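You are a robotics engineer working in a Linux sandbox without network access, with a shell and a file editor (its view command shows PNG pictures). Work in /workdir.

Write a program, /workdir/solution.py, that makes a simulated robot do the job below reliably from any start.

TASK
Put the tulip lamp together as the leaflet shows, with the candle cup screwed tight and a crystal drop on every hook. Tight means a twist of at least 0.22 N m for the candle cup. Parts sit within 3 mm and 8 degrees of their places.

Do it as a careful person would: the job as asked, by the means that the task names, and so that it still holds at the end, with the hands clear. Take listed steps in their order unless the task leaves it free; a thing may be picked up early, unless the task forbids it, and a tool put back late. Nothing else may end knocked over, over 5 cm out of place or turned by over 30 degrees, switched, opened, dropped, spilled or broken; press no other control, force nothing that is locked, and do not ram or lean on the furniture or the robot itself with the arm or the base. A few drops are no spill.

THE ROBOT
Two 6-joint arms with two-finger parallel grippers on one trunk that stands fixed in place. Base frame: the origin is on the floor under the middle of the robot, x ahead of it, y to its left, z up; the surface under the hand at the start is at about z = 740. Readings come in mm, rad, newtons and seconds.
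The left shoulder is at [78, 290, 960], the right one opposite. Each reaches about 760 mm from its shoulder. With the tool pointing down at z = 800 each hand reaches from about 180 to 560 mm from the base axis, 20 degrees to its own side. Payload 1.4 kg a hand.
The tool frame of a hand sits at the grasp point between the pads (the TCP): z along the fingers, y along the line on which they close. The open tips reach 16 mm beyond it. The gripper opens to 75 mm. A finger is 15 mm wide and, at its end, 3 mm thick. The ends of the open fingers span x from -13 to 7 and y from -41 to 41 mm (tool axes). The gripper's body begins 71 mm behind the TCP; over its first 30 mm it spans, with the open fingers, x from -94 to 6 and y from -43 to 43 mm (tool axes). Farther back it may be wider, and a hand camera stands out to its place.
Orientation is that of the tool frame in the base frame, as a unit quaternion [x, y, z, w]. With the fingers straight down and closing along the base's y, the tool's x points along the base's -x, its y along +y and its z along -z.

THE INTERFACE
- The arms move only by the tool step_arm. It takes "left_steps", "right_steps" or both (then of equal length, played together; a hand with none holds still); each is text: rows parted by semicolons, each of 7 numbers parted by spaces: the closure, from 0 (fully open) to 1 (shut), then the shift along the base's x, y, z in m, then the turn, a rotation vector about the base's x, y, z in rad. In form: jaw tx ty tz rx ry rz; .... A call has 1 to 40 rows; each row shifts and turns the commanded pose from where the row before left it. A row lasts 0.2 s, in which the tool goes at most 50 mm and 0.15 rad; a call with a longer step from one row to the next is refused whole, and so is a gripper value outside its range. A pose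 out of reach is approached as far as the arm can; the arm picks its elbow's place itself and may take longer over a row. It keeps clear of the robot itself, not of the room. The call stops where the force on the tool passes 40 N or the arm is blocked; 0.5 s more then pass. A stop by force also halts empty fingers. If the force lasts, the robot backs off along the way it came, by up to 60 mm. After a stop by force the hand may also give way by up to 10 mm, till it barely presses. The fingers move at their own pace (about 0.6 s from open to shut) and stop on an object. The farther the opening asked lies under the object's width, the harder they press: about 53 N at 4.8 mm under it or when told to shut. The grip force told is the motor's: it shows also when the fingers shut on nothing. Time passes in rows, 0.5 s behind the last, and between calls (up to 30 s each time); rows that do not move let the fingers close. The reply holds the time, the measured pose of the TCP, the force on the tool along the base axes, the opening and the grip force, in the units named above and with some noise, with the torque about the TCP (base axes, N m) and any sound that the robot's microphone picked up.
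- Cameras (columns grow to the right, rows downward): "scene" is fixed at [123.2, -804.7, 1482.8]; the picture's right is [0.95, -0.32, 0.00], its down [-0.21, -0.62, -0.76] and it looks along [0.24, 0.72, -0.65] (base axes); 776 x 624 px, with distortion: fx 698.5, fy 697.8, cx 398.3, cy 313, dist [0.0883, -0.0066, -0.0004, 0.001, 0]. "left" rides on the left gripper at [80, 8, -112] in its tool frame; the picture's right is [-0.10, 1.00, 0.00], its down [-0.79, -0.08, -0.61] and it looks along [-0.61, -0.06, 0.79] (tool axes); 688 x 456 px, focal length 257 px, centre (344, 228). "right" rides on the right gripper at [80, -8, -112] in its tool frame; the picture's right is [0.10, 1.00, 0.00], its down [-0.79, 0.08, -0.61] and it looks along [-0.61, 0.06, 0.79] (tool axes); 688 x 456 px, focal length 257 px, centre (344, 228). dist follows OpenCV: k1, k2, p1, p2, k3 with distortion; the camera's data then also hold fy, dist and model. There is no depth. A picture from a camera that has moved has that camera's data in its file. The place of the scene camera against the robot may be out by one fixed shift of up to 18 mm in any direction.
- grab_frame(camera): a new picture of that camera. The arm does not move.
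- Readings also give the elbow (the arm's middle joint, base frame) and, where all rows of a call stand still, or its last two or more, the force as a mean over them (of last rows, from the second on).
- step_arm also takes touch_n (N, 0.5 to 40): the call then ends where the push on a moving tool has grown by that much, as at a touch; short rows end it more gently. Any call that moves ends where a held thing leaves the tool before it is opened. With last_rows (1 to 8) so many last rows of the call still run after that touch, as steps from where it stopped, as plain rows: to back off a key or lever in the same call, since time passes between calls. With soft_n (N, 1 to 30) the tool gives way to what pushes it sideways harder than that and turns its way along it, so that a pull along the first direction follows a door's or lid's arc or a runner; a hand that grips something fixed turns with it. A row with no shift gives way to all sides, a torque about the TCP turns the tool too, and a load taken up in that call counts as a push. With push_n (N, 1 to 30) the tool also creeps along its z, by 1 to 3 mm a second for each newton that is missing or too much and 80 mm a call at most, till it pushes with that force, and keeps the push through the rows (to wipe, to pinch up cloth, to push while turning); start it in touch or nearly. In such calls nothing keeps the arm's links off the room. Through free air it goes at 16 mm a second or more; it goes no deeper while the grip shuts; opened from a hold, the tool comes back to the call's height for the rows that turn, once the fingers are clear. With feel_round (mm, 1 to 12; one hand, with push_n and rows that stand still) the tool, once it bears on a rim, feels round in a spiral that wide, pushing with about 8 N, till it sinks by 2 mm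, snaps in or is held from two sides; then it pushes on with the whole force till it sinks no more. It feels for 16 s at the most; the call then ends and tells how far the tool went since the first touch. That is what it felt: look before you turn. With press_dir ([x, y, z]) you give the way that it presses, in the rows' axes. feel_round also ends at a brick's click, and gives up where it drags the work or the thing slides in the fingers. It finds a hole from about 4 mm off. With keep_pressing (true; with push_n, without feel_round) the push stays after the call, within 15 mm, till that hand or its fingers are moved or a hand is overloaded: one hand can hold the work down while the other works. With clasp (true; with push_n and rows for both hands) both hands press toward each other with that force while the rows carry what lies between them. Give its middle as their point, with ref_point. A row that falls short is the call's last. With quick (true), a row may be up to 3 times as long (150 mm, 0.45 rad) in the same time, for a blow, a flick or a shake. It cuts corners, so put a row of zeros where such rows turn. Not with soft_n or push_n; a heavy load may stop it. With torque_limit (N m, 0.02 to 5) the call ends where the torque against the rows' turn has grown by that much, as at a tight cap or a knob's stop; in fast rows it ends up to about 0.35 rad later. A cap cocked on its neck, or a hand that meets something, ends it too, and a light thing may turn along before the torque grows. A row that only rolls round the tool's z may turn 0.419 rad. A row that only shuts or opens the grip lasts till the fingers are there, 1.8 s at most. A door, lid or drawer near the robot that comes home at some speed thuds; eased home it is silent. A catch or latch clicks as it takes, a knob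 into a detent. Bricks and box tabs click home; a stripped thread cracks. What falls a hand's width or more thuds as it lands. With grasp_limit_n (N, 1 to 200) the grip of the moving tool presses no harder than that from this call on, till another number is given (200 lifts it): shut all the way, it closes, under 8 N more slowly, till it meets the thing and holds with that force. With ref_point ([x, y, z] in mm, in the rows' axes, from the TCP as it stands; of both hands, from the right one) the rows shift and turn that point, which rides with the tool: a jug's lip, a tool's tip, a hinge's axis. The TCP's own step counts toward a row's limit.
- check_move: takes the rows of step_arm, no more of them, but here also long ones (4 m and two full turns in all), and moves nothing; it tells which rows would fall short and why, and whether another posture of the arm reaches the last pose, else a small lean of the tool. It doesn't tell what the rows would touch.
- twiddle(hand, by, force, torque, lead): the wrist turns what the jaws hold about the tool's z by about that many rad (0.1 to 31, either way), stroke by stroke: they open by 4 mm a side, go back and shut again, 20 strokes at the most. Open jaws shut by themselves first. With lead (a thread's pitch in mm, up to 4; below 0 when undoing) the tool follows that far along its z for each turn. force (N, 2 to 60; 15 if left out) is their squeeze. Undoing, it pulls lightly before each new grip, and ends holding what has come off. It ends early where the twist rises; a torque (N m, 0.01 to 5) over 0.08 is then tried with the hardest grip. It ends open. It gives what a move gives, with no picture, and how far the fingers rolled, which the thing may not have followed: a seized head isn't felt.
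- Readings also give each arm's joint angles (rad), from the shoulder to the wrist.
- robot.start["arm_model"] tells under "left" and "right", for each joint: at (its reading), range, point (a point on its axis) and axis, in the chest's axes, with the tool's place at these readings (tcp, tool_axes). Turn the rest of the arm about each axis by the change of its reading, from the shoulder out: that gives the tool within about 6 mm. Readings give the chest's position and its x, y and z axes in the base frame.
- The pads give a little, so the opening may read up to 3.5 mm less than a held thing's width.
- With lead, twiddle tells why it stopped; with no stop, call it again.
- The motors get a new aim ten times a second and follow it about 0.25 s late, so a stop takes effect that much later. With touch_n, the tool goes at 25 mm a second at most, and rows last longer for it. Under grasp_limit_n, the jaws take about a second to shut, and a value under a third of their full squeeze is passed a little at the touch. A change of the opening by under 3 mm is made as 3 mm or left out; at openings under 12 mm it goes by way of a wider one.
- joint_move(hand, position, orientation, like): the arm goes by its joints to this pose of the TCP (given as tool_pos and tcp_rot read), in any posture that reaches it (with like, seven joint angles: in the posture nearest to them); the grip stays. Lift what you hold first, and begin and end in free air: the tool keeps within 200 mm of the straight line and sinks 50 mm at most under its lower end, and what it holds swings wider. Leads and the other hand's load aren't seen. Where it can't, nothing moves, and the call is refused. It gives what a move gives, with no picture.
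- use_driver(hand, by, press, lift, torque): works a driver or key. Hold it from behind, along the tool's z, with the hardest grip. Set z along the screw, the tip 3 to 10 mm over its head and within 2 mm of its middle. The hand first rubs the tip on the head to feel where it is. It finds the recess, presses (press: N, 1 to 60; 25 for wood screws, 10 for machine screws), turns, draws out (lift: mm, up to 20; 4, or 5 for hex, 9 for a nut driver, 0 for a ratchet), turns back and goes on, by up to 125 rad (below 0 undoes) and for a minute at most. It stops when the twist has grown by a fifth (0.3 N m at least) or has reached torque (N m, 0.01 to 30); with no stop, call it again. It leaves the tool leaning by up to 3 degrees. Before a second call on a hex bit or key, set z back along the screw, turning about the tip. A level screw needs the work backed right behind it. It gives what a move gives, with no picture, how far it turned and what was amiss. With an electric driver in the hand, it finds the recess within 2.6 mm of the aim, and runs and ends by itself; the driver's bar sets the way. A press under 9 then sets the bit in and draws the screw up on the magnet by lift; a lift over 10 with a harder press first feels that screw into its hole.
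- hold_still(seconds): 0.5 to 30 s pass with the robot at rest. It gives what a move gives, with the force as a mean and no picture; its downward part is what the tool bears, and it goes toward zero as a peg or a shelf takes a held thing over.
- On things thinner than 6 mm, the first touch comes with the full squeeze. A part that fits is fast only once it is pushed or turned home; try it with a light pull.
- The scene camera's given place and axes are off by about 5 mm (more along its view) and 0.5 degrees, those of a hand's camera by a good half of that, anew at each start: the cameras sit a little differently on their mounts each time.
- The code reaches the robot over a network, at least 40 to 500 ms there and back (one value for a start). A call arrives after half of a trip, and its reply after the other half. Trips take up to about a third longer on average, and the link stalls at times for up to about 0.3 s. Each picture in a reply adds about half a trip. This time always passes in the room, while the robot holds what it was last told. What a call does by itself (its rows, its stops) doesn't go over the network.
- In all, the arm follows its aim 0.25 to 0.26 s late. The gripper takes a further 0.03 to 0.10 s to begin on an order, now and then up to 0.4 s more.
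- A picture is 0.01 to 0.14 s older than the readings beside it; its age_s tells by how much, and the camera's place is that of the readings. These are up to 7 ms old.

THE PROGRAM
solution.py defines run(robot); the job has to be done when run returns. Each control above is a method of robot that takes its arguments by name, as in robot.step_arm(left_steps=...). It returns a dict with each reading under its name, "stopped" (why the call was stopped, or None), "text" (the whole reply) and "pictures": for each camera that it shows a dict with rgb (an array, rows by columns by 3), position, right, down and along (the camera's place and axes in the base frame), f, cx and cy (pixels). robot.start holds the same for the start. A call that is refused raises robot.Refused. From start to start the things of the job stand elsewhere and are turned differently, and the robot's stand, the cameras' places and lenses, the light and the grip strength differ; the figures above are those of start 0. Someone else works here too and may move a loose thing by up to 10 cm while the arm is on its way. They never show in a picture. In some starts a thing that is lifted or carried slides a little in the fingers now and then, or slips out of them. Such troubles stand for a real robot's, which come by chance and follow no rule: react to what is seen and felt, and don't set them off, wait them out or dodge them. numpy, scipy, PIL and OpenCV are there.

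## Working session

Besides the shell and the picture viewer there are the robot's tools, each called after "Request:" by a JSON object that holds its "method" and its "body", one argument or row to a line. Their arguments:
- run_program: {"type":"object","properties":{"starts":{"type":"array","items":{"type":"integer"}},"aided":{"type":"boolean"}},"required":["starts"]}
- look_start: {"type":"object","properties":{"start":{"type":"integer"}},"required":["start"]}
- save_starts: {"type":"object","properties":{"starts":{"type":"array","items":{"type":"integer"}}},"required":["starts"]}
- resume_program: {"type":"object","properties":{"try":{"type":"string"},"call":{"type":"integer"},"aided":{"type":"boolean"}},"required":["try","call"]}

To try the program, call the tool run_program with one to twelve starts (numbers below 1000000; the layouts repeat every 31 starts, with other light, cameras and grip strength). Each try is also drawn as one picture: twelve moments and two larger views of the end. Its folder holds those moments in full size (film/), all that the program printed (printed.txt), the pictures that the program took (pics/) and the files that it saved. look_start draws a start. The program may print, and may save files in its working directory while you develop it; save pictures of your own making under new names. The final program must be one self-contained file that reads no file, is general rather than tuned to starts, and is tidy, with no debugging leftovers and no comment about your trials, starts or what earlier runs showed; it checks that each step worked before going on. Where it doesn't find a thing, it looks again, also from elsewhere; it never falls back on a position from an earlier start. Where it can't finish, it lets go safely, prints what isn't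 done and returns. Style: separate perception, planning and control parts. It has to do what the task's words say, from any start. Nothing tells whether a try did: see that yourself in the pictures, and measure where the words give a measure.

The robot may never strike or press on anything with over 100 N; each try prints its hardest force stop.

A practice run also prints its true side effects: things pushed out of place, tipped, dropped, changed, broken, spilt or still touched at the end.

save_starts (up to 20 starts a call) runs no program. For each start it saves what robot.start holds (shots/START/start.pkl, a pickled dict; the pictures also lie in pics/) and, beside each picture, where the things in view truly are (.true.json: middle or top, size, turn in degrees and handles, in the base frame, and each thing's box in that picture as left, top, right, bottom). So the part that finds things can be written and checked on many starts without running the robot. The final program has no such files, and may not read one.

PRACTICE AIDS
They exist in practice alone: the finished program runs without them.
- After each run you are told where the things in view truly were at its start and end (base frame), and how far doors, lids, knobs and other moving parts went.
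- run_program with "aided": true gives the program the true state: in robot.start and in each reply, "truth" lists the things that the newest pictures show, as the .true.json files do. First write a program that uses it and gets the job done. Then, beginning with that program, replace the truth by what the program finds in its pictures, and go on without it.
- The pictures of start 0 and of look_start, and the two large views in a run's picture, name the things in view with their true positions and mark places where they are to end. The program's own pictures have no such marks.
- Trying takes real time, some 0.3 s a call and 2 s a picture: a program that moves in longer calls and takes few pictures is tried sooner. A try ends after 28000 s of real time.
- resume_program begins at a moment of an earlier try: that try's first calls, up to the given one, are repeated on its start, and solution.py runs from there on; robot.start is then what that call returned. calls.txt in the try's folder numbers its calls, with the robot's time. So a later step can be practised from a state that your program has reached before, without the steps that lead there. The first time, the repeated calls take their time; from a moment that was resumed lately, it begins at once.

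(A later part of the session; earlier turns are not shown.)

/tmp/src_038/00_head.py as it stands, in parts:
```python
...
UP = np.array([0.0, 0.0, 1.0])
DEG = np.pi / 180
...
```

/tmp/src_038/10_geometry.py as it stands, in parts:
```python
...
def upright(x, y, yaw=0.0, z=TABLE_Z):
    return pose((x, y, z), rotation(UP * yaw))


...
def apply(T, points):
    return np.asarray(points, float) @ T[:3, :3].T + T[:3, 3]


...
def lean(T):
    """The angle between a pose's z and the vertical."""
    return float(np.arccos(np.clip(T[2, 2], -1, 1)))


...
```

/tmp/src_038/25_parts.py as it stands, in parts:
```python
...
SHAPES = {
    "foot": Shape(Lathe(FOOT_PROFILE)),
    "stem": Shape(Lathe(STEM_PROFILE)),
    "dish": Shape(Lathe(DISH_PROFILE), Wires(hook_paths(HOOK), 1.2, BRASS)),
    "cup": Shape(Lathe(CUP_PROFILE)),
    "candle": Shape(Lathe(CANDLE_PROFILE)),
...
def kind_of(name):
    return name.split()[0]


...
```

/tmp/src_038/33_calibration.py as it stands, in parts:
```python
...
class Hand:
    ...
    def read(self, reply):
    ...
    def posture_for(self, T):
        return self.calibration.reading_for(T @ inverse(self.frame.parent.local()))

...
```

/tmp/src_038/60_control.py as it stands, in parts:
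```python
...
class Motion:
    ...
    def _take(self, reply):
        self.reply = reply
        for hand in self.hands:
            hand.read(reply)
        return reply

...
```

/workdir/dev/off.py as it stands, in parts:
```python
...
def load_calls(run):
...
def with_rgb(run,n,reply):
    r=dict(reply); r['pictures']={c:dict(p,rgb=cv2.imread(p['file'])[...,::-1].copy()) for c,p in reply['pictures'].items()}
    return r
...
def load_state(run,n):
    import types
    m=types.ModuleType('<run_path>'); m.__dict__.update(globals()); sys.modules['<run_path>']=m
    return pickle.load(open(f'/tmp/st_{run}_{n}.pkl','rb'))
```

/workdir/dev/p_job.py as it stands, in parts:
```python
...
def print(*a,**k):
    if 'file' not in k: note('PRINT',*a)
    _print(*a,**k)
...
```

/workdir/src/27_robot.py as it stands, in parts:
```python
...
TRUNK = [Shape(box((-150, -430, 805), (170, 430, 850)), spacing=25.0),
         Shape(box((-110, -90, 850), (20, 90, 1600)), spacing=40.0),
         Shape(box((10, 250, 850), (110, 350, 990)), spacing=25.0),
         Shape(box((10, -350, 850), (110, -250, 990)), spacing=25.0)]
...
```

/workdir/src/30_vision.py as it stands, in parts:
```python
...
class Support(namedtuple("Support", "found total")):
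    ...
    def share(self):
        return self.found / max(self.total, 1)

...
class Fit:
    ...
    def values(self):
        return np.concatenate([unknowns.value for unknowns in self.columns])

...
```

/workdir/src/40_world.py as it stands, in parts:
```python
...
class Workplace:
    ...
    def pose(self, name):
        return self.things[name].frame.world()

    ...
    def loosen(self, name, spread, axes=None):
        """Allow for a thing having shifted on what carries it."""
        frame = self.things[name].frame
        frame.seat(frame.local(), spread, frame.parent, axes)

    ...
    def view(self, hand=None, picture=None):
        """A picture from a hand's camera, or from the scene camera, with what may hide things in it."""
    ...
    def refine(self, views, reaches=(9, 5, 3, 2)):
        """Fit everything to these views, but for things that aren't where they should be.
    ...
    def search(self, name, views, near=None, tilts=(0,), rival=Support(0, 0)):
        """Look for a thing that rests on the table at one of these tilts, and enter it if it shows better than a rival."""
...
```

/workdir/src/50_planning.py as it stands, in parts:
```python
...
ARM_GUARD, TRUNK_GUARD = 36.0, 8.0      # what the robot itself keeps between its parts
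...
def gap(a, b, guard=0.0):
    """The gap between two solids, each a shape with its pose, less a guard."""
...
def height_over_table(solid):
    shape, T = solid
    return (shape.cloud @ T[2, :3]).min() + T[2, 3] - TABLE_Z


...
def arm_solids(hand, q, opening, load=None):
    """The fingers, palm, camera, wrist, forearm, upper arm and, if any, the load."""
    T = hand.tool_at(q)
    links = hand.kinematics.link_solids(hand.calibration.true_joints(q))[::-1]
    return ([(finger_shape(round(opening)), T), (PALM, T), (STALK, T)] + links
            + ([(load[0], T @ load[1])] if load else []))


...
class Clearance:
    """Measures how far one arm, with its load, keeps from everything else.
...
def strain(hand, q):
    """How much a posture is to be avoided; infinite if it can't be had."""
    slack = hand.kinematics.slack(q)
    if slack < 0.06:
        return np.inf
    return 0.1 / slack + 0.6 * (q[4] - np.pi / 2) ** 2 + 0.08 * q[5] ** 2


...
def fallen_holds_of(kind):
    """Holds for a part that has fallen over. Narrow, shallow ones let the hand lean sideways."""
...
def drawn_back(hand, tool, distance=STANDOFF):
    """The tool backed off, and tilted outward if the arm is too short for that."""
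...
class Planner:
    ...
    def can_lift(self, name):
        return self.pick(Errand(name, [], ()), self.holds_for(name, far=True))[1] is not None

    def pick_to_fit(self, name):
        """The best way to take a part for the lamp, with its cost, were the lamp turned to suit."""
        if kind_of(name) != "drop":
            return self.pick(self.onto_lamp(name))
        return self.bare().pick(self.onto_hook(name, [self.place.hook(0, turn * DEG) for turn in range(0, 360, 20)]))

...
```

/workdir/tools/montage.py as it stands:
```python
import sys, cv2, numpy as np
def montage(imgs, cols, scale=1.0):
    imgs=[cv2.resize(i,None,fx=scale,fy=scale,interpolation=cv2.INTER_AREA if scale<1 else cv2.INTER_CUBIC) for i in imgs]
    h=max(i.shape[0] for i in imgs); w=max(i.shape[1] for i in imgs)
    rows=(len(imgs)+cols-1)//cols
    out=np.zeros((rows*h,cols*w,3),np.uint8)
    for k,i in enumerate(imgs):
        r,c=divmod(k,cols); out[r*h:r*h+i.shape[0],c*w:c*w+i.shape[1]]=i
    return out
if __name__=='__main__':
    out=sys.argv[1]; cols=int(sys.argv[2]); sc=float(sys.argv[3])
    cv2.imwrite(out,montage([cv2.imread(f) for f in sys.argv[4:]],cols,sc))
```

```bash
cd /workdir && cat > /tmp/mkst.sh <<'P'
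#!/bin/bash
# for each run:let_go call -> dump the state at the look after the lift
for rc in "$@"; do r=${rc%:*}; c=${rc#*:}
n=$(awk -v c=$c '$1<c && /jaws . \(0, 25\)/{f=1;n=0} $1<c && f && / look [LR] /{if(!n)n=$1} END{print n}' runs/040_start$r/log.txt)
python3 dev/replay.py 040_start$r $n >/dev/null; echo "$r $n $c"
done
P
chmod +x /tmp/mkst.sh; (/tmp/mkst.sh 142:301 142:342 142:383 131:297 138:382 146:274 > /tmp/a1.txt &) ; /tmp/mkst.sh 144:209 144:365 145:202 145:229 141:392 140:271 > /tmp/a2.txt; sleep 15; cat /tmp/a1.txt /tmp/a2.txt
```

```text
142 289 301
142 329 342
142 370 383
131 285 297
138 369 382
144 194 209
144 351 365
145 191 202
145 216 229
141 379 392
140 259 271
```

```bash
cd /workdir && sleep 20; cat /tmp/a1.txt /tmp/a2.txt > /tmp/cases.txt; cat > dev/t_swing.py <<'P'
exec(open('/workdir/dev/off.py').read())
import re
VAR=eval(sys.argv[1]); CAL={}
def things(r):
    t=r.get('truth',[]); return t.get('things',t) if isinstance(t,dict) else t
tot={k:[] for k in VAR}
for line in open('/tmp/cases.txt').read().split('\n')[int(sys.argv[2]):int(sys.argv[3])]:
    if not line: continue
    r,n0,n1=line.split(); n0=int(n0); n1=int(n1); run='/workdir/runs/040_start'+r
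    C={n:(name,rep) for n,name,_,rep in load_calls(run)}
    looks={int(m.group(1)):m.group(2) for m in re.finditer(r'^ *(\d+) .* look (L|R|LR) ',open(run+'/log.txt').read(),re.M)}
    for key,patch in VAR.items():
        A,V=load_state('040_start'+r,n0); W=A.place; hand=next(h for h in W.hands if h.held); name=hand.held.name
        for b in W.things.values(): b.shape=SHAPES[kind_of(b.name)]
        G={}; 
        if isinstance(patch,str): exec(patch,globals()); spread=SPREAD
        else: spread=patch
        for b in W.things.values(): b.shape=SHAPES[kind_of(b.name)]
        W.refine(V[-1:]); out=[]
        for n in range(n0+1,n1):
            if C[n][0]!='grab_frame': A.motion._take(C[n][1])
            if n in looks:
                W.loosen(name,spread,np.eye(4)); vs=[]
                for k in range(n-len(looks[n])+1,n+1):
                    rep=with_rgb(run,0,C[k][1]); cam,p=next(iter(rep['pictures'].items())); vs.append(W.view(W.hands[cam=='right'],p))
                s=W.refine(vs); T=things(C[n][1])
                if len(vs)==2:
                    F=[x for x in T if x['name']=='lamp foot'][0]; c=apply(W.pose(name),37*UP)-W.pose('foot')[:3,3]
                    d=min([x for x in T if x['name']=='crystal drop'],key=lambda x:np.linalg.norm(np.array(x['centre'][:2])-F['centre'][:2]-c[:2]))
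                    dr=np.hypot(*(np.array(d['centre'][:2])-F['centre'][:2]))-np.hypot(*c[:2]); le=lean(W.pose(name))/DEG
                    out.append('l%.1f/%d dr%+.1f dz%+.1f sh%.2f'%(le,d['tilt'],dr,d['foot_top_z'][0]-W.pose(name)[2,3],s[name].share())); tot[key].append((le-d['tilt'],dr))
        print(r,n1,'%-8s'%key,' | '.join(out[-3:]),flush=True)
for k,v in tot.items(): v=np.array(v); print(k,'lean err rms %.2f'%np.sqrt((v[:,0]**2).mean()),'dr mean %.2f rms %.2f'%(v[:,1].mean(),np.sqrt((v[:,1]**2).mean())))
P
V="{'old':(1.5,.4,1.5,.015,.04,.015),'tight':(1.5,.4,1.5,.008,.008,.008),'vtight':(.4,.2,.4,.004,.004,.004)}"
(python3 dev/t_swing.py "$V" 0 6 > /tmp/b1.txt 2>&1 &); python3 dev/t_swing.py "$V" 6 12 > /tmp/b2.txt 2>&1; sleep 10; cat /tmp/b1.txt /tmp/b2.txt
```

```text
Traceback (most recent call last):
  File "/workdir/dev/t_swing.py", line 19, in <module>
    W.refine(V[-1:]); out=[]
    ~~~~~~~~^^^^^^^^
  File "/workdir/src/40_world.py", line 168, in refine
    fit = Fit(views, bodies, self.belief).run(reaches)
  File "/workdir/src/30_vision.py", line 234, in run
    self.match(reach)
    ~~~~~~~~~~^^^^^^^
  File "/workdir/src/30_vision.py", line 244, in match
    lines, pixel, normal, half_width = view.visible_outline(body, self.bodies)
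                                       ~~~~~~~~~~~~~~~~~~~~^^^^^^^^^^^^^^^^^^^
  File "/workdir/src/30_vision.py", line 119, in visible_outline
    lines = body.shape.outline(local_eye, spacing * scale)
  File "/workdir/src/20_shapes.py", line 226, in outline
    return joined(piece.outline(eye, spacing) for piece in self.pieces)
  File "/workdir/src/20_shapes.py", line 19, in joined
    outlines = list(outlines) or [outline(np.zeros((0, 3)), UP, UP, PLAIN)]
               ~~~~^^^^^^^^^^
  File "/workdir/src/20_shapes.py", line 226, in <genexpr>
    return joined(piece.outline(eye, spacing) for piece in self.pieces)
                  ~~~~~~~~~~~~~^^^^^^^^^^^^^^
  File "/workdir/src/20_shapes.py", line 50, in outline
    return joined([self._flanks(eye, spacing), self._circles(eye, spacing)])
                   ~~~~~~~~~~~~^^^^^^^^^^^^^^
  File "/workdir/src/20_shapes.py", line 57, in _flanks
    piece, share = spread(self.length[bands], spacing)
                   ~~~~~~^^^^^^^^^^^^^^^^^^^^^^^^^^^^^
TypeError: 'tuple' object is not callable
Traceback (most recent call last):
  File "/workdir/dev/t_swing.py", line 19, in <module>
    W.refine(V[-1:]); out=[]
    ~~~~~~~~^^^^^^^^
  File "/workdir/src/40_world.py", line 168, in refine
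    fit = Fit(views, bodies, self.belief).run(reaches)
  File "/workdir/src/30_vision.py", line 234, in run
    self.match(reach)
    ~~~~~~~~~~^^^^^^^
  File "/workdir/src/30_vision.py", line 244, in match
    lines, pixel, normal, half_width = view.visible_outline(body, self.bodies)
                                       ~~~~~~~~~~~~~~~~~~~~^^^^^^^^^^^^^^^^^^^
  File "/workdir/src/30_vision.py", line 119, in visible_outline
    lines = body.shape.outline(local_eye, spacing * scale)
  File "/workdir/src/20_shapes.py", line 226, in outline
    return joined(piece.outline(eye, spacing) for piece in self.pieces)
  File "/workdir/src/20_shapes.py", line 19, in joined
    outlines = list(outlines) or [outline(np.zeros((0, 3)), UP, UP, PLAIN)]
               ~~~~^^^^^^^^^^
  File "/workdir/src/20_shapes.py", line 226, in <genexpr>
    return joined(piece.outline(eye, spacing) for piece in self.pieces)
                  ~~~~~~~~~~~~~^^^^^^^^^^^^^^
  File "/workdir/src/20_shapes.py", line 50, in outline
    return joined([self._flanks(eye, spacing), self._circles(eye, spacing)])
                   ~~~~~~~~~~~~^^^^^^^^^^^^^^
  File "/workdir/src/20_shapes.py", line 57, in _flanks
    piece, share = spread(self.length[bands], spacing)
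                   ~~~~~~^^^^^^^^^^^^^^^^^^^^^^^^^^^^^
TypeError: 'tuple' object is not callable
```

```bash
cd /workdir && sed -i 's/spread=SPREAD/spr=SPREAD/; s/else: spread=patch/else: spr=patch/; s/W.loosen(name,spread,/W.loosen(name,spr,/' dev/t_swing.py
V="{'old':(1.5,.4,1.5,.015,.04,.015),'tight':(1.5,.4,1.5,.008,.008,.008),'vtight':(.4,.2,.4,.004,.004,.004)}"
(python3 dev/t_swing.py "$V" 0 6 > /tmp/b1.txt 2>&1 &); python3 dev/t_swing.py "$V" 6 12 > /tmp/b2.txt 2>&1; sleep 10; cat /tmp/b1.txt /tmp/b2.txt
```

```text
142 301 old      l4.0/2 dr+1.4 dz+0.1 sh0.78 | l0.7/5 dr+1.6 dz+0.0 sh0.76 | l0.9/6 dr+1.4 dz-0.5 sh0.71
142 301 tight    l0.9/2 dr+0.1 dz+0.0 sh0.80 | l3.4/5 dr+0.4 dz-0.1 sh0.74 | l4.3/6 dr+0.5 dz-0.5 sh0.69
142 301 vtight   l0.8/2 dr+0.2 dz-0.0 sh0.80 | l3.7/5 dr+0.1 dz-0.2 sh0.77 | l4.7/6 dr+0.3 dz-0.6 sh0.69
142 342 old      l3.6/2 dr+1.8 dz+0.9 sh0.79 | l0.4/6 dr+1.6 dz-0.0 sh0.77 | l2.3/7 dr+1.4 dz+0.5 sh0.75
142 342 tight    l0.6/2 dr+0.4 dz+0.8 sh0.83 | l4.1/6 dr+0.0 dz-0.2 sh0.78 | l4.7/7 dr+0.7 dz+0.5 sh0.75
142 342 vtight   l0.7/2 dr+0.5 dz+0.8 sh0.84 | l4.3/6 dr+0.1 dz-0.2 sh0.77 | l5.0/7 dr+0.6 dz+0.6 sh0.74
142 383 old      l2.7/2 dr+0.8 dz+0.8 sh0.81 | l1.6/4 dr+1.5 dz+1.2 sh0.75 | l3.4/7 dr+1.0 dz+0.7 sh0.72
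142 383 tight    l0.3/2 dr-0.1 dz+0.7 sh0.82 | l2.6/4 dr+0.3 dz+1.2 sh0.77 | l4.7/7 dr+0.6 dz+0.7 sh0.73
142 383 vtight   l0.2/2 dr-0.1 dz+0.7 sh0.81 | l2.8/4 dr+0.1 dz+1.2 sh0.78 | l4.9/7 dr+0.4 dz+0.7 sh0.74
131 297 old      l3.9/0 dr+1.7 dz+0.3 sh0.81 | l0.7/4 dr+0.3 dz+0.4 sh0.76 | l0.1/3 dr+0.6 dz+0.3 sh0.73
131 297 tight    l1.0/0 dr+0.7 dz+0.5 sh0.82 | l2.9/4 dr-0.4 dz+0.6 sh0.78 | l2.4/3 dr-0.2 dz+0.5 sh0.74
131 297 vtight   l0.7/0 dr+0.9 dz+0.5 sh0.81 | l3.1/4 dr-0.4 dz+0.5 sh0.76 | l2.8/3 dr-0.3 dz+0.4 sh0.74
138 382 old      l1.0/1 dr+0.8 dz-0.5 sh0.78 | l3.0/2 dr+1.5 dz+0.0 sh0.73 | l1.9/5 dr+2.5 dz-0.7 sh0.74
138 382 tight    l0.6/1 dr+0.7 dz-0.5 sh0.79 | l0.2/2 dr+0.8 dz-0.1 sh0.76 | l2.9/5 dr+1.1 dz-0.8 sh0.74
138 382 vtight   l0.5/1 dr+0.7 dz-0.5 sh0.78 | l0.4/2 dr+0.9 dz-0.1 sh0.76 | l3.1/5 dr+1.1 dz-0.9 sh0.73
146 274 old      l0.4/2 dr+1.3 dz-0.6 sh0.74 | l0.4/1 dr+1.0 dz-0.1 sh0.73 | l0.4/1 dr+0.7 dz+0.4 sh0.68
146 274 tight    l0.4/2 dr+1.3 dz-0.6 sh0.74 | l0.3/1 dr+1.2 dz-0.1 sh0.74 | l0.7/1 dr+0.9 dz+0.4 sh0.69
146 274 vtight   l0.3/2 dr+1.3 dz-0.6 sh0.73 | l0.4/1 dr+1.3 dz-0.1 sh0.73 | l0.8/1 dr+1.0 dz+0.4 sh0.68
old lean err rms 3.09 dr mean 1.27 rms 1.37
tight lean err rms 1.52 dr mean 0.50 rms 0.68
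vtight lean err rms 1.35 dr mean 0.48 rms 0.69
144 209 old      l2.2/2 dr+1.5 dz+0.5 sh0.76 | l2.3/4 dr+2.6 dz+0.1 sh0.75 | l4.2/10 dr+2.3 dz-0.1 sh0.76
144 209 tight    l1.5/2 dr+0.5 dz+0.5 sh0.78 | l3.4/4 dr+0.7 dz+0.0 sh0.78 | l6.4/10 dr+1.5 dz-0.1 sh0.78
144 209 vtight   l1.6/2 dr+0.5 dz+0.5 sh0.77 | l3.6/4 dr+0.7 dz-0.0 sh0.78 | l6.6/10 dr+1.3 dz-0.2 sh0.77
144 365 old      l3.8/2 dr+2.6 dz+0.5 sh0.74 | l1.5/7 dr+2.6 dz-0.2 sh0.77 | l2.2/6 dr+1.9 dz+0.2 sh0.77
144 365 tight    l0.8/2 dr+0.5 dz+0.5 sh0.78 | l5.1/7 dr+1.1 dz-0.1 sh0.78 | l3.9/6 dr+1.2 dz+0.3 sh0.79
144 365 vtight   l0.8/2 dr+0.5 dz+0.5 sh0.80 | l5.0/7 dr+1.2 dz-0.2 sh0.77 | l3.8/6 dr+1.3 dz+0.3 sh0.79
145 202 old      l1.1/1 dr+1.5 dz+0.4 sh0.72 | l2.1/3 dr+2.9 dz+0.5 sh0.69 | l3.1/6 dr+1.9 dz-0.5 sh0.68
145 202 tight    l0.0/1 dr+1.1 dz+0.4 sh0.74 | l1.4/3 dr+1.8 dz+0.3 sh0.70 | l4.0/6 dr+1.5 dz-0.5 sh0.68
145 202 vtight   l0.1/1 dr+1.0 dz+0.4 sh0.74 | l1.4/3 dr+1.7 dz+0.3 sh0.71 | l3.9/6 dr+1.4 dz-0.5 sh0.69
145 229 old      l4.3/1 dr+2.7 dz+0.2 sh0.70 | l0.7/5 dr+2.4 dz-0.4 sh0.74 | l2.4/5 dr+1.9 dz-0.7 sh0.71
145 229 tight    l0.6/1 dr+1.0 dz+0.3 sh0.74 | l4.5/5 dr+0.6 dz-0.5 sh0.76 | l4.5/5 dr+1.2 dz-0.7 sh0.72
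145 229 vtight   l0.5/1 dr+1.2 dz+0.2 sh0.73 | l4.6/5 dr+0.5 dz-0.5 sh0.74 | l4.7/5 dr+1.2 dz-0.7 sh0.73
141 392 old      l0.5/2 dr+0.2 dz+0.1 sh0.67 | l0.3/2 dr+0.4 dz+0.6 sh0.67 | l3.1/2 dr+2.1 dz+0.6 sh0.67
141 392 tight    l0.4/2 dr+0.2 dz+0.1 sh0.67 | l0.3/2 dr+0.3 dz+0.8 sh0.66 | l0.4/2 dr+0.8 dz+1.1 sh0.66
141 392 vtight   l0.1/2 dr+0.2 dz+0.1 sh0.69 | l0.2/2 dr+0.5 dz+0.6 sh0.66 | l0.8/2 dr+0.9 dz+0.9 sh0.65
140 271 old      l0.4/2 dr+1.1 dz+0.1 sh0.73 | l0.4/2 dr+0.7 dz-0.3 sh0.75 | l0.4/2 dr+0.3 dz+0.3 sh0.71
140 271 tight    l0.4/2 dr+1.1 dz+0.1 sh0.74 | l0.3/2 dr+0.7 dz-0.3 sh0.75 | l0.4/2 dr+0.4 dz+0.3 sh0.72
140 271 vtight   l0.5/2 dr+1.2 dz-0.0 sh0.73 | l0.2/2 dr+0.7 dz-0.3 sh0.75 | l0.5/2 dr+0.5 dz+0.2 sh0.71
old lean err rms 2.84 dr mean 1.74 rms 1.94
tight lean err rms 1.62 dr mean 0.91 rms 1.01
vtight lean err rms 1.60 dr mean 0.91 rms 1.00
```

```bash
cd /workdir && n=$(grep -m1 "fit shade" runs/040_start131/log.txt | awk '{print $1}'); awk -v n=$n '$1>=n && $1<=n+75' runs/040_start131/log.txt | sed 's/ bias\[[^]]*\]//; s/ load\[[^]]*\]//; s/ dr[0-9]:[0-9/]*//g; s/ q\[[^]]*\]//' | grep -v nudge | cut -c1-230
```

```text
 459  1198s  288c  look LR fo:70/1563 di:71/996 st:30/52 cu:71/333 ho:83/114 | candle[ -0.7   0.2 162.2] lean0.3 TRUE c[1. 0.] z163.0 t0 ft0 | drop 6 eye r58.1 side1.3 z0.3 lean1.2 c[ 14.2 -55.8] z62.0 TRUE c[ 15. -56.] z62.0 t2 f
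 459  1198s  288c fit shade
 459  1198s  288c  bring shade
 459  1198s  288c   make_handy shade
 459  1198s  289c   pick_up shade
 459  1198s  290c    approach shade Pick(left,tilt28,az-33) [..1]
 460  1203s  290c     jaws L (26,) -> 25.9
 461  1207s  290c     follow L miss[-2.3  0.7 -1.7] F[0 0 0] 
 462  1207s  290c     look L fo:72/1052 sh:63/227 di:75/710 cu:66/162 ho:79/52 | candle[ -0.8   0.1 162. ] lean0.3 TRUE c[1. 0.] z163.0 t0 ft0 | drop 6 eye r58.0 side1.3 z0.3 lean1.2 c[ 14.3 -55.7] z61.9 TRUE c[ 15. -56.] z62.0 t2
 463  1211s  290c     follow L miss[1.2 0.7 0.2] F[0 0 0] 
 464  1211s  291c     look L fo:71/1192 sh:66/235 di:74/824 cu:62/179 ho:80/53 | candle[ -0.7   0.1 161.9] lean0.4 TRUE c[1. 0.] z163.0 t0 ft0 | drop 6 eye r58.0 side1.3 z0.2 lean1.2 c[ 14.2 -55.7] z61.7 TRUE c[ 15. -56.] z62.0 t2
 465  1214s  291c     follow L miss[-1.4 -0.8  0.4] F[1 1 0] 
 465  1214s  291c     trim L 1.58
 466  1215s  291c    jaws L (0, 200) -> 3.8
 467  1218s  291c    follow L miss[ 1.4 -0.9  2.5] F[ 1  0 -2] 
 468  1218s  291c     search_in_hand INHAND shade True 0.35
 468  1218s  291c    look L fo:70/1008 sh:69/192 di:73/614 cu:71/176 ho:78/49 | shade[-31.9 108.5  27.3] lean4.2 TRUE c[-39. 113.] z27.0 t3 ft0
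 468  1218s  292c   park R [..14]
 469  1223s  292c    follow R miss[ 1.6 -2.9  0.1] F[0 0 1] 
 470  1229s  292c   follow L miss[ 3.2 -4.3  4.6] F[ 1  0 -2] 
 470  1229s  292c   watch L [..4] Way0.0
 471  1234s  293c    follow R miss[-2.8  0.9 -0.4] F[0 0 0] 
 471  1234s  293c  enter shade L 0.52
 473  1234s  293c   look LR fo:68/1926 sh:69/224 di:70/1366 cu:65/192 ho:64/90 | shade[ -9.    6.9 258.2] lean1.8 TRUE c[-9.  3.] z256.0 t4 ft0
 474  1240s  293c   follow L miss[ 1.7 -1.8  2. ] F[ 1  0 -1] 
 476  1240s  294c   look LR fo:70/1839 sh:65/262 di:73/1370 ho:74/84 | shade[ -3.3   3.7 180.6] lean1.0 TRUE c[-4.  0.] z179.0 t3 ft0
 479  1247s  294c   trim L 0.39
 481  1247s  295c   look LR fo:71/1846 sh:62/270 di:74/1357 ho:83/86 | shade[ -0.9  -2.1 183.8] lean0.8 TRUE c[-2. -4.] z182.0 t3 ft0
 484  1253s  295c   trim L 0.27
 486  1253s  295c   look LR fo:72/1858 sh:61/272 di:75/1367 ho:79/88 | shade[ -0.2  -0.5 183.5] lean0.7 TRUE c[-1. -3.] z182.0 t3 ft0
 487  1256s  295c   trim L 0.45
 488  1259s  295c   follow L miss[-2.6  1.1 -9.8] F[-2  1  2] 
 490  1259s  296c   look LR fo:71/1864 sh:65/260 di:75/1371 ho:74/90 | shade[ 11.2  -1.4 179.4] lean1.0 TRUE c[ 6. -5.] z179.0 t3 ft0
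 491  1264s  296c   follow L miss[ -3.8  -0.2 -15.6] F[-1  0  6] 
 493  1264s  297c   look LR fo:72/1904 sh:63/258 di:76/1396 cu:56/152 ho:82/93 | shade[ 11.9  -1.3 180.3] lean3.9 TRUE c[ 4. -4.] z178.0 t4 ft0
 494  1268s  297c   follow L miss[ 0.4 -0.2  3. ] F[-1  1 -2] 
 496  1268s  298c   look LR fo:72/1825 sh:62/263 di:76/1361 ho:78/85 | shade[ -1.7   0.4 180.4] lean0.4 TRUE c[-4. -3.] z179.0 t4 ft0
 497  1272s  298c   trim L 0.17
 499  1272s  298c   look LR fo:72/1838 sh:63/272 di:76/1366 ho:81/86 | shade[  0.6   0.1 180.9] lean0.1 TRUE c[-3. -3.] z180.0 t4 ft0
 499  1272s  298c   trim L 0.26
 500  1276s  298c   follow L miss[-2.7  0.9 -9.3] F[-2  1  2] 
 502  1276s  299c   look LR fo:71/1849 sh:64/262 di:75/1372 ho:77/88 | shade[  8.7  -2.4 179.6] lean0.9 TRUE c[ 4. -6.] z179.0 t3 ft0
 503  1280s  299c   follow L miss[ -2.2   0.3 -15.9] F[-1  1  6] 
 505  1280s  299c   look LR fo:73/1870 sh:63/263 di:77/1382 ho:80/88 | shade[  8.9  -2.3 180.3] lean3.3 TRUE c[ 2. -5.] z178.0 t4 ft0
 506  1285s  299c   follow L miss[ 0.5 -0.4  2.5] F[ 0  0 -4] 
 508  1285s  300c   look LR fo:72/1822 sh:62/263 di:76/1361 ho:81/84 | shade[ -1.7   0.3 180.6] lean0.4 TRUE c[-4. -3.] z179.0 t4 ft0
 513  1294s  300c   trim L 0.45
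 515  1294s  301c   look LR fo:71/1857 sh:63/268 di:76/1365 ho:82/86 | shade[  0.9  -0.3 182.6] lean0.1 TRUE c[-2. -3.] z181.0 t4 ft0
 515  1294s  301c   trim L 0.24
 516  1298s  301c   follow L miss[ -2.3   0.9 -10.4] F[-3  2  3] 
 518  1298s  301c   look LR fo:72/1847 sh:65/261 di:76/1369 ho:76/88 | shade[  8.8  -2.  180. ] lean0.8 TRUE c[ 4. -5.] z179.0 t4 ft0
 519  1303s  301c   follow L miss[ -2.9  -0.7 -16.4] F[-1  2  7] 
 521  1303s  302c   look LR fo:72/1876 sh:63/265 di:77/1382 ho:82/88 | shade[  9.7  -2.4 180.5] lean3.5 TRUE c[ 2. -4.] z178.0 t4 ft0
 522  1307s  302c   follow L miss[ 0.2 -0.8  1.9] F[-1  0 -3] 
 524  1307s  302c   look LR fo:72/1831 sh:64/265 di:76/1361 ho:82/84 | shade[ -1.9   0.9 180.9] lean0.6 TRUE c[-4. -2.] z179.0 t4 ft0
 527  1313s  302c   trim L 0.35
 529  1313s  303c   look LR fo:72/1853 sh:59/271 di:76/1364 ho:83/85 | shade[ -0.4  -0.8 182.7] lean0.6 TRUE c[-2. -3.] z180.0 t4 ft0
 531  1318s  303c   trim L 0.18
 532  1320s  303c   follow L miss[ -3.9   0.9 -10.2] F[-3  2  3] 
 534  1320s  303c   look LR fo:72/1865 sh:63/260 di:76/1371 ho:79/89 | shade[ 10.9  -1.7 179.8] lean0.6 TRUE c[ 6. -5.] z179.0 t4 ft0
```

```bash
cd /workdir && python3 dev/ov.py 040_start131 3 3 468,shade,120 485,shade,120 486,shade,120 464,shade,120 489,shade,120 490,shade,120
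```

```text
(no output)
```

View /workdir/view/m.png

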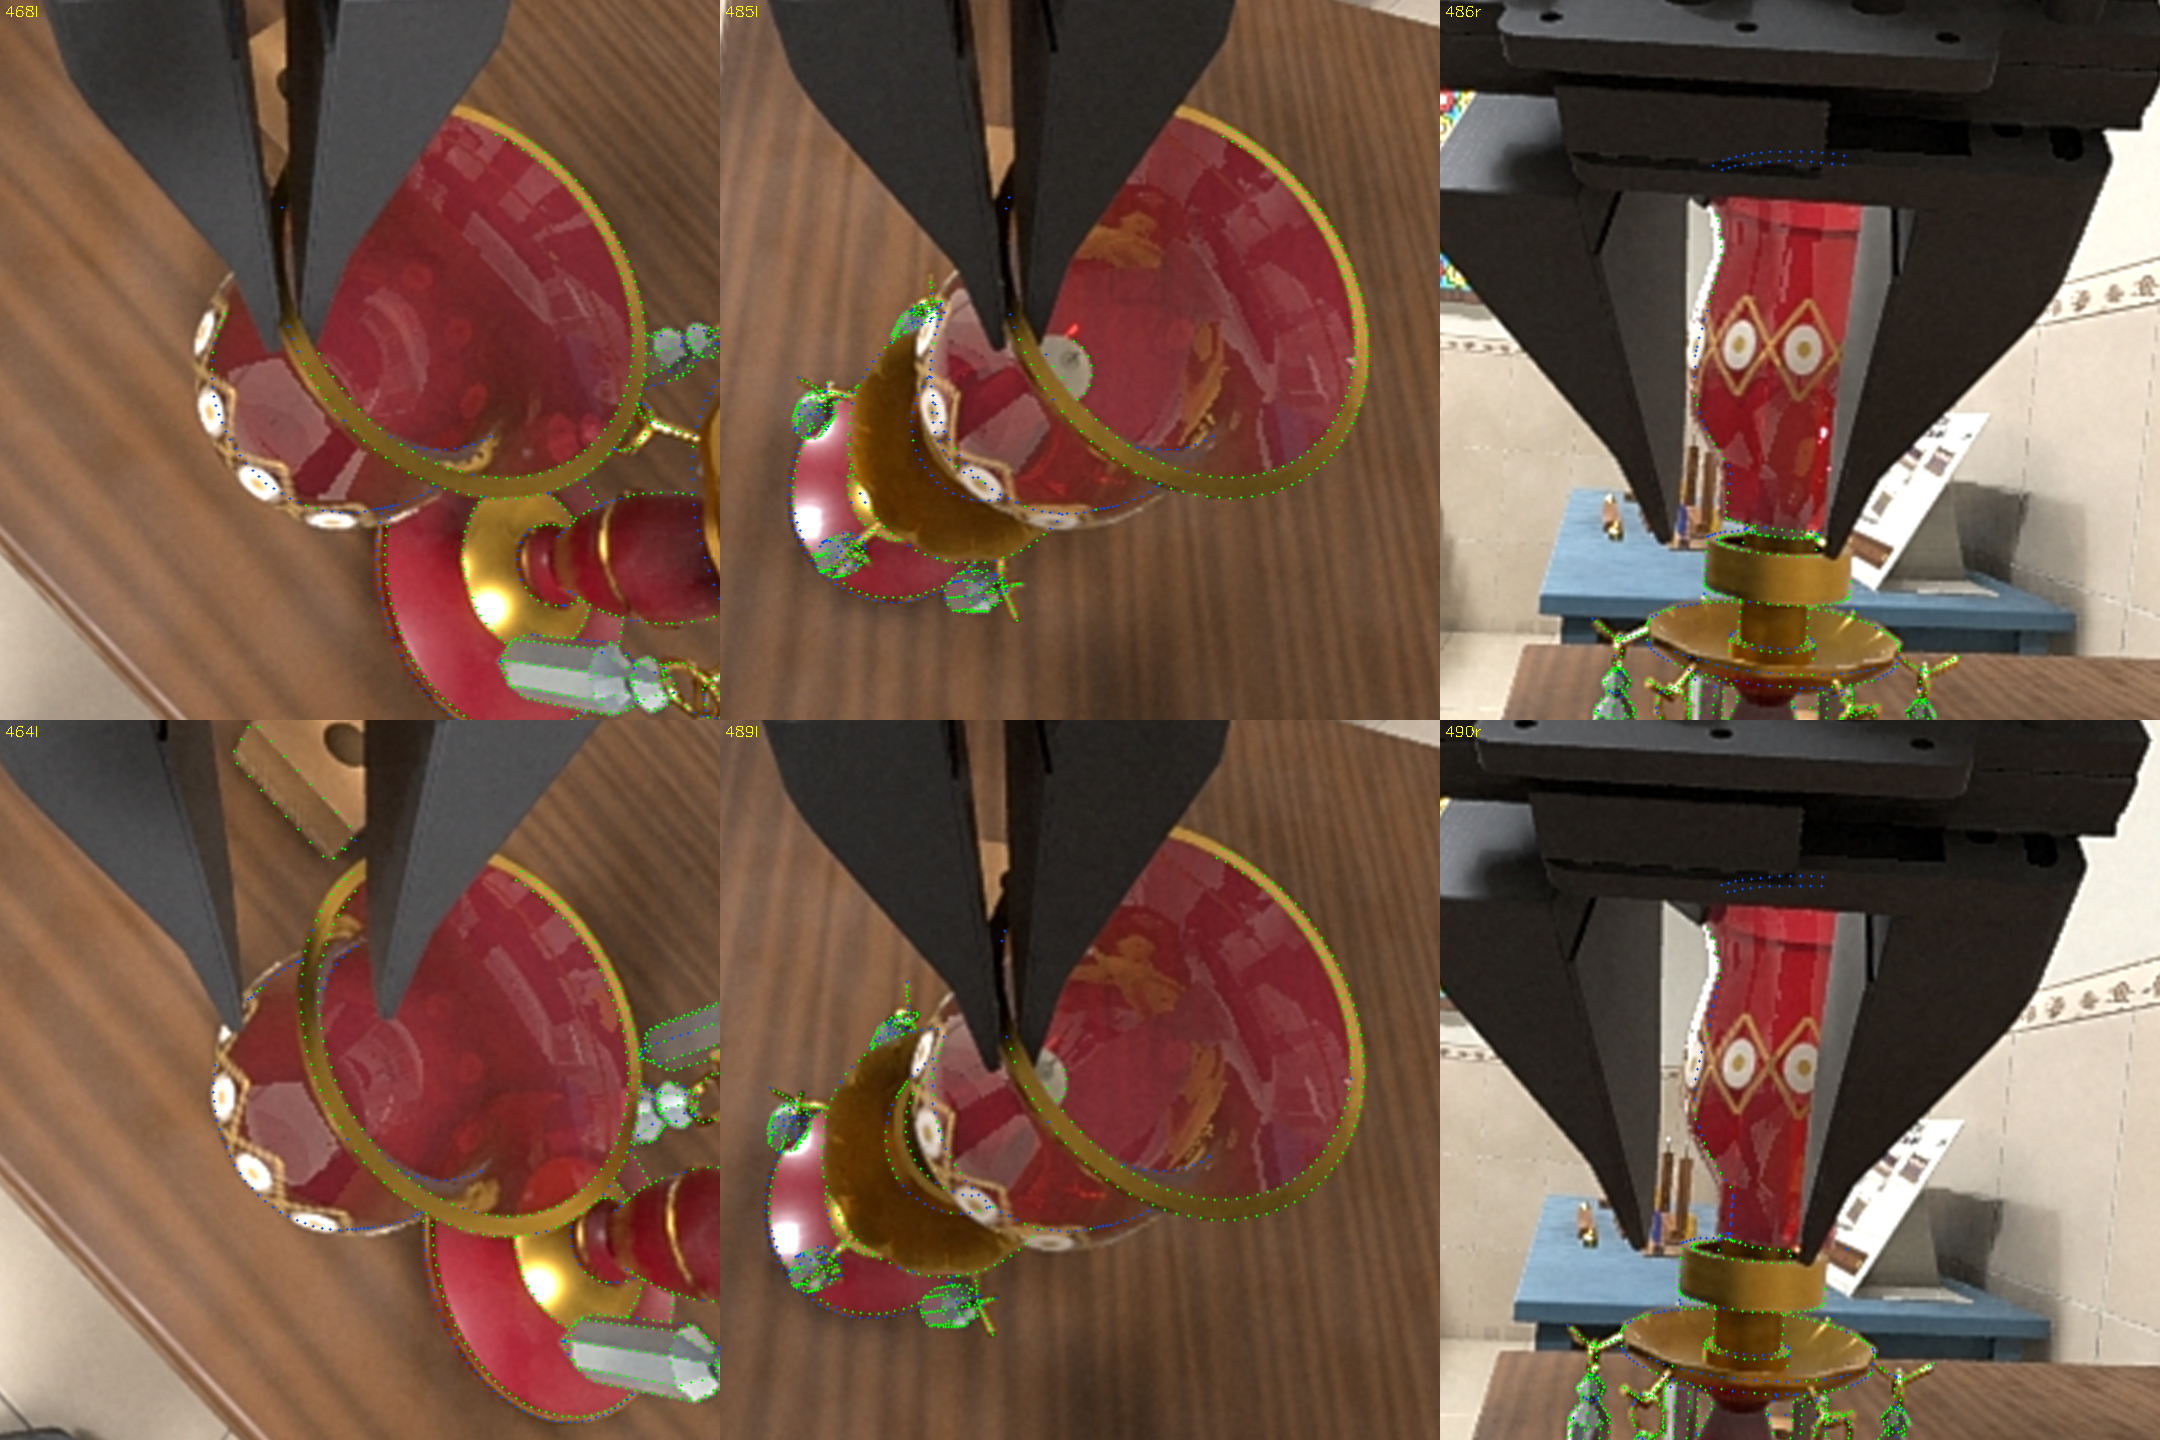

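```bash
cd /workdir && cat > tools/stat_enter.py <<'P'
import glob,re,sys,numpy as np
for f in sorted(x for p in sys.argv[1:] for x in glob.glob('/workdir/runs/%s*/log.txt'%p)):
    L=open(f).read().split('\n'); out=[]
    for i,l in enumerate(L):
        m=re.search(r'c +enter (\w+)',l)
        if not m or '!!' in l: continue
        name=m.group(1); j=next((k for k in range(i+1,len(L)) if 'let_go' in L[k] or '!!' in L[k]),len(L)-1)
        seg=L[i:j]; tr=[k for k,y in enumerate(seg) if ' trim ' in y]
        sinks=sum(1 for a,b in zip(seg,seg[1:]) if ' trim ' in a and 'follow' in b)
        k0=next((k for k,(a,b) in enumerate(zip(seg,seg[1:])) if ' trim ' in a and 'follow' in b),None)
        if k0 is None: continue
        y=[y for y in seg[:k0] if 'look LR' in y][-1]
        m=re.search(r'\| %s\[\s*(\S+)\s+(\S+)\s+(\S+?)\s*\] lean(\S+) TRUE c\[\s*(\S+)\s+(\S+?)\s*\] z(\S+) t(\d+)'%name,y)
        if m:
            x,yy,z,le,tx,ty,tz,t=map(float,m.groups()); t=min(t,180-t)
            out.append('%s n%d%s d%.0f l%.0f/%d'%(name[:3],sinks,'!' if '!!' in L[j] else '',np.hypot(x-tx,yy-ty),le,t))
    print(f.split('/')[-2],' | '.join(out))
P
python3 tools/stat_enter.py 031 039 040
```

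```text
031_start101 ste n1 d1 l0/1 | dis n1 d1 l1/2 | cup n1 d0 l0/0 | can n1 d0 l0/1 | sha n1 d2 l1/1
031_start105 ste n1 d1 l0/0 | dis n1 d1 l0/0 | cup n1 d1 l0/0 | can n4! d2 l1/1 | can n1 d2 l2/1
031_start106 
031_start112 ste n1 d1 l0/0 | dis n3 d2 l2/1 | cup n1 d2 l0/1 | can n1 d1 l0/0 | sha n1 d1 l1/1
031_start117 ste n1 d1 l0/0 | dis n1 d1 l1/0 | cup n1 d1 l0/1 | can n1 d0 l1/2 | sha n1 d1 l0/1
031_start93 ste n1 d1 l0/0 | dis n1 d1 l1/1 | cup n1 d1 l0/1 | can n1 d1 l1/1
031_start94 ste n1 d1 l0/1 | dis n1 d1 l0/0 | cup n1 d0 l0/1 | can n1 d1 l1/1 | sha n1 d1 l0/0
031_start98 ste n1 d1 l1/1 | dis n1 d2 l0/1 | cup n1 d1 l1/1 | can n1 d2 l0/1 | sha n1 d1 l1/1
039_start11 ste n1 d0 l0/0 | dis n1 d1 l1/1 | cup n1 d1 l1/1 | can n1 d1 l1/1 | sha n1 d2 l0/1
039_start15 ste n1 d2 l2/4 | cup n1 d0 l0/1 | can n1 d2 l1/2 | sha n1 d2 l2/3
039_start3 ste n1 d1 l0/0 | dis n1 d1 l0/1 | cup n1 d1 l0/1
039_start4 ste n1 d1 l1/0 | dis n1 d1 l0/0 | cup n1 d0 l0/1 | can n1 d1 l0/1 | sha n1 d2 l0/1
039_start6 ste n1 d17 l0/22 | ste n1 d2 l1/2 | dis n1 d1 l1/1 | cup n1 d0 l0/1 | can n1 d0 l0/0 | sha n1 d1 l0/1
039_start9 ste n1 d1 l1/1 | dis n1 d1 l0/0 | cup n1 d1 l1/0 | can n1 d2 l2/3 | can n1 d0 l0/1 | sha n1 d1 l0/1
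040_start131 ste n1 d2 l1/1 | dis n1 d1 l0/1 | cup n1 d1 l1/1 | can n1 d2 l0/0 | sha n4! d3 l1/3 | sha n4! d3 l0/3 | sha n3 d4 l1/1
040_start138 ste n1 d1 l0/1 | dis n1 d1 l0/1 | cup n1 d1 l1/0 | can n1 d1 l1/1 | sha n1 d0 l0/0
040_start140 ste n1 d1 l0/1 | dis n1 d1 l1/1 | cup n1 d0 l0/1 | can n1 d1 l1/1 | sha n1 d1 l0/1
040_start141 ste n1 d1 l0/0 | dis n1 d1 l1/1 | cup n1 d1 l1/0 | can n1 d1 l1/1 | sha n1 d2 l0/1
040_start142 ste n1 d0 l0/1 | dis n1 d2 l1/0 | cup n1 d1 l0/0 | can n1 d2 l2/2 | sha n1 d2 l1/1
040_start144 ste n1 d1 l0/0 | dis n1 d1 l1/1 | cup n1 d0 l0/1 | can n1 d0 l1/0 | sha n1 d2 l1/1
040_start145 ste n1 d0 l0/0 | dis n1 d1 l0/1 | cup n1 d1 l1/1
040_start146 ste n1 d1 l0/1 | dis n1 d0 l0/1 | cup n1 d0 l0/0 | can n1 d0 l1/1 | sha n1 d1 l0/2
```

```bash
cd /workdir && python3 dev/replay.py 040_start145 244 && cat > /tmp/t2.py <<'P'
exec(open('/workdir/dev/off.py').read())
import time
A,V=load_state('040_start145',244); W=A.place; P=A.planner; name='drop 5'
for b in W.things.values(): b.shape=SHAPES[kind_of(b.name)]
T=W.pose(name); print(T.round(2), W.pose('foot')[:3,3])
print('can_lift',P.can_lift(name),'fit',P.pick_to_fit(name)[0])
for hand in W.hands:
  for hold in fallen_holds_of('drop'):
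    for turn in (0,180):
        tool=T@upright(0,0,turn*DEG,0)@hold.tool; q=hand.posture_for(tool); s=strain(hand,q)
        if tool[2,2]<-0.3 and s<np.inf:
            c=Clearance(W,hand,hold.opening,felt=[name],grazed=['table','rack']); worst=[]
            for qq in (q,hand.posture_for(drawn_back(hand,tool,25)),hand.posture_for(drawn_back(hand,tool))):
                sol=arm_solids(hand,qq,hold.opening)
                g=[(round(gap(x,c.things[n]),1),k,n) for k,x in enumerate(sol) for n in c.things if n!=name or k]+[(round(height_over_table(x),1),k,'table') for k,x in enumerate(sol) if k or height_over_table(x)<-2]+[(round(gap(x,(p,np.eye(4)),TRUNK_GUARD),1),k,'trunk') for k,x in enumerate(sol) for p in TRUNK if k not in(4,5)]
                worst.append(min(g))
            print(hand.name,hold.opening,'z',tool[:3,2].round(2),'x',tool[:3,0].round(1),'strain %.1f'%s,min(worst))
P
python3 /tmp/t2.py | sed 's/np.float64//g' | cut -c1-150 | head -90
```

```text
saved
[[ -0.07  -0.14  -0.99 368.01]
 [ -0.43  -0.89   0.15 -71.03]
 [ -0.9    0.44   0.01 746.36]
 [  0.     0.     0.     1.  ]] [460.97 -84.36 740.  ]
can_lift False fit inf
left 27 z [-0.6  -0.56 -0.57] x [-0.8  0.5  0.3] strain 1.3 ((-22.7), 0, 'table')
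left 27 z [-0.12 -0.74 -0.66] x [-1.   0.2  0. ] strain 0.5 ((-9.4), 0, 'table')
left 27 z [-0.02 -0.06 -1.  ] x [-1.   0.2  0. ] strain 0.3 ((-18.8), 1, 'dish')
left 27 z [ 0.39 -0.72 -0.58] x [-0.9 -0.2 -0.3] strain 0.3 ((-14.2), 2, 'trunk')
left 27 z [ 0.48 -0.13 -0.87] x [-0.9  0.1 -0.5] strain 0.3 ((-14.9), 2, 'trunk')
left 27 z [ 0.68 -0.59 -0.43] x [-0.7 -0.5 -0.5] strain 0.6 ((-17.6), 2, 'trunk')
left 27 z [ 0.75 -0.15 -0.65] x [-0.6  0.1 -0.8] strain 0.4 ((-26.7), 2, 'trunk')
left 27 z [ 0.82  0.3  -0.49] x [-0.6  0.6 -0.6] strain 1.0 ((-21.9), 2, 'trunk')
left 27 z [ 0.54 -0.66 -0.51] x [0.8 0.4 0.4] strain 0.9 ((-37.4), 3, 'trunk')
left 27 z [ 0.42 -0.71 -0.57] x [0.9 0.3 0.3] strain 1.1 ((-23.7), 0, 'table')
left 27 z [ 0.29 -0.74 -0.61] x [1.  0.2 0.3] strain 1.8 ((-13.1), 0, 'table')
left 27 z [ 0.49  0.54 -0.69] x [ 0.9 -0.4  0.3] strain 1.8 ((-20.6), 3, 'trunk')
left 21 z [-0.6  -0.56 -0.57] x [-0.8  0.5  0.3] strain 1.3 ((-19.8), 0, 'table')
left 21 z [-0.12 -0.74 -0.66] x [-1.   0.2  0. ] strain 0.5 ((-6.5), 0, 'table')
left 21 z [-0.02 -0.06 -1.  ] x [-1.   0.2  0. ] strain 0.3 ((-18.8), 1, 'dish')
left 21 z [ 0.39 -0.72 -0.58] x [-0.9 -0.2 -0.3] strain 0.3 ((-14.1), 2, 'trunk')
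left 21 z [ 0.48 -0.13 -0.87] x [-0.9  0.1 -0.5] strain 0.3 ((-14.9), 2, 'trunk')
left 21 z [ 0.68 -0.59 -0.43] x [-0.7 -0.5 -0.5] strain 0.6 ((-18.1), 2, 'trunk')
left 21 z [ 0.75 -0.15 -0.65] x [-0.6  0.1 -0.8] strain 0.4 ((-27.3), 2, 'trunk')
left 21 z [ 0.82  0.3  -0.49] x [-0.6  0.6 -0.6] strain 1.0 ((-22.4), 2, 'trunk')
left 21 z [ 0.54 -0.66 -0.51] x [0.8 0.4 0.4] strain 0.9 ((-37.1), 3, 'trunk')
left 21 z [ 0.42 -0.71 -0.57] x [0.9 0.3 0.3] strain 1.1 ((-20.9), 0, 'table')
left 21 z [ 0.29 -0.74 -0.61] x [1.  0.2 0.3] strain 1.8 ((-10.3), 0, 'table')
left 21 z [ 0.49  0.54 -0.69] x [ 0.9 -0.4  0.3] strain 1.8 ((-20.2), 3, 'trunk')
right 27 z [-0.51  0.03 -0.86] x [-0.8  0.2  0.5] strain 0.9 ((-39.6), 3, 'dish')
right 27 z [-0.41  0.65 -0.64] x [-0.9 -0.2  0.4] strain 0.6 ((-21.2), 1, 'drop 6')
right 27 z [-0.02 -0.06 -1.  ] x [-1.   0.2  0. ] strain 0.2 ((-18.8), 1, 'dish')
right 27 z [ 0.1   0.66 -0.75] x [-1.   0.2  0. ] strain 0.4 ((-8.5), 0, 'table')
right 27 z [ 0.39 -0.72 -0.58] x [-0.9 -0.2 -0.3] strain 1.3 ((-19.5), 2, 'trunk')
right 27 z [ 0.48 -0.13 -0.87] x [-0.9  0.1 -0.5] strain 0.3 ((-14.9), 2, 'trunk')
right 27 z [ 0.58  0.49 -0.65] x [-0.8  0.5 -0.4] strain 0.3 ((-28.0), 2, 'trunk')
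right 27 z [ 0.68 -0.59 -0.43] x [-0.7 -0.5 -0.5] strain 1.1 ((-17.6), 2, 'trunk')
right 27 z [ 0.75 -0.15 -0.65] x [-0.6  0.1 -0.8] strain 0.6 ((-26.7), 2, 'trunk')
right 27 z [ 0.82  0.3  -0.49] x [-0.6  0.6 -0.6] strain 1.1 ((-21.9), 2, 'trunk')
right 27 z [ 0.54 -0.66 -0.51] x [0.8 0.4 0.4] strain 1.3 ((-34.4), 0, 'table')
right 27 z [ 0.71  0.4  -0.58] x [ 0.7 -0.5  0.5] strain 1.1 ((-38.9), 3, 'trunk')
right 27 z [ 0.42 -0.71 -0.57] x [0.9 0.3 0.3] strain 1.2 ((-23.7), 0, 'table')
right 27 z [ 0.61  0.48 -0.64] x [ 0.8 -0.5  0.4] strain 1.4 ((-31.0), 1, 'trunk')
right 27 z [ 0.29 -0.74 -0.61] x [1.  0.2 0.3] strain 1.1 ((-13.1), 0, 'table')
right 21 z [-0.51  0.03 -0.86] x [-0.8  0.2  0.5] strain 0.9 ((-39.7), 3, 'dish')
right 21 z [-0.41  0.65 -0.64] x [-0.9 -0.2  0.4] strain 0.6 ((-20.7), 3, 'dish')
right 21 z [-0.02 -0.06 -1.  ] x [-1.   0.2  0. ] strain 0.2 ((-18.8), 1, 'dish')
right 21 z [ 0.1   0.66 -0.75] x [-1.   0.2  0. ] strain 0.4 ((-5.7), 0, 'table')
right 21 z [ 0.39 -0.72 -0.58] x [-0.9 -0.2 -0.3] strain 1.4 ((-19.9), 2, 'trunk')
right 21 z [ 0.48 -0.13 -0.87] x [-0.9  0.1 -0.5] strain 0.3 ((-14.9), 2, 'trunk')
right 21 z [ 0.58  0.49 -0.65] x [-0.8  0.5 -0.4] strain 0.4 ((-28.7), 2, 'trunk')
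right 21 z [ 0.68 -0.59 -0.43] x [-0.7 -0.5 -0.5] strain 1.1 ((-18.1), 2, 'trunk')
right 21 z [ 0.75 -0.15 -0.65] x [-0.6  0.1 -0.8] strain 0.6 ((-27.3), 2, 'trunk')
right 21 z [ 0.82  0.3  -0.49] x [-0.6  0.6 -0.6] strain 1.1 ((-22.4), 2, 'trunk')
right 21 z [ 0.54 -0.66 -0.51] x [0.8 0.4 0.4] strain 1.3 ((-32.6), 1, 'trunk')
right 21 z [ 0.71  0.4  -0.58] x [ 0.7 -0.5  0.5] strain 1.1 ((-38.5), 3, 'trunk')
right 21 z [ 0.42 -0.71 -0.57] x [0.9 0.3 0.3] strain 1.2 ((-20.9), 0, 'table')
right 21 z [ 0.61  0.48 -0.64] x [ 0.8 -0.5  0.4] strain 1.4 ((-31.0), 1, 'trunk')
right 21 z [ 0.29 -0.74 -0.61] x [1.  0.2 0.3] strain 1.1 ((-10.3), 0, 'table')
```

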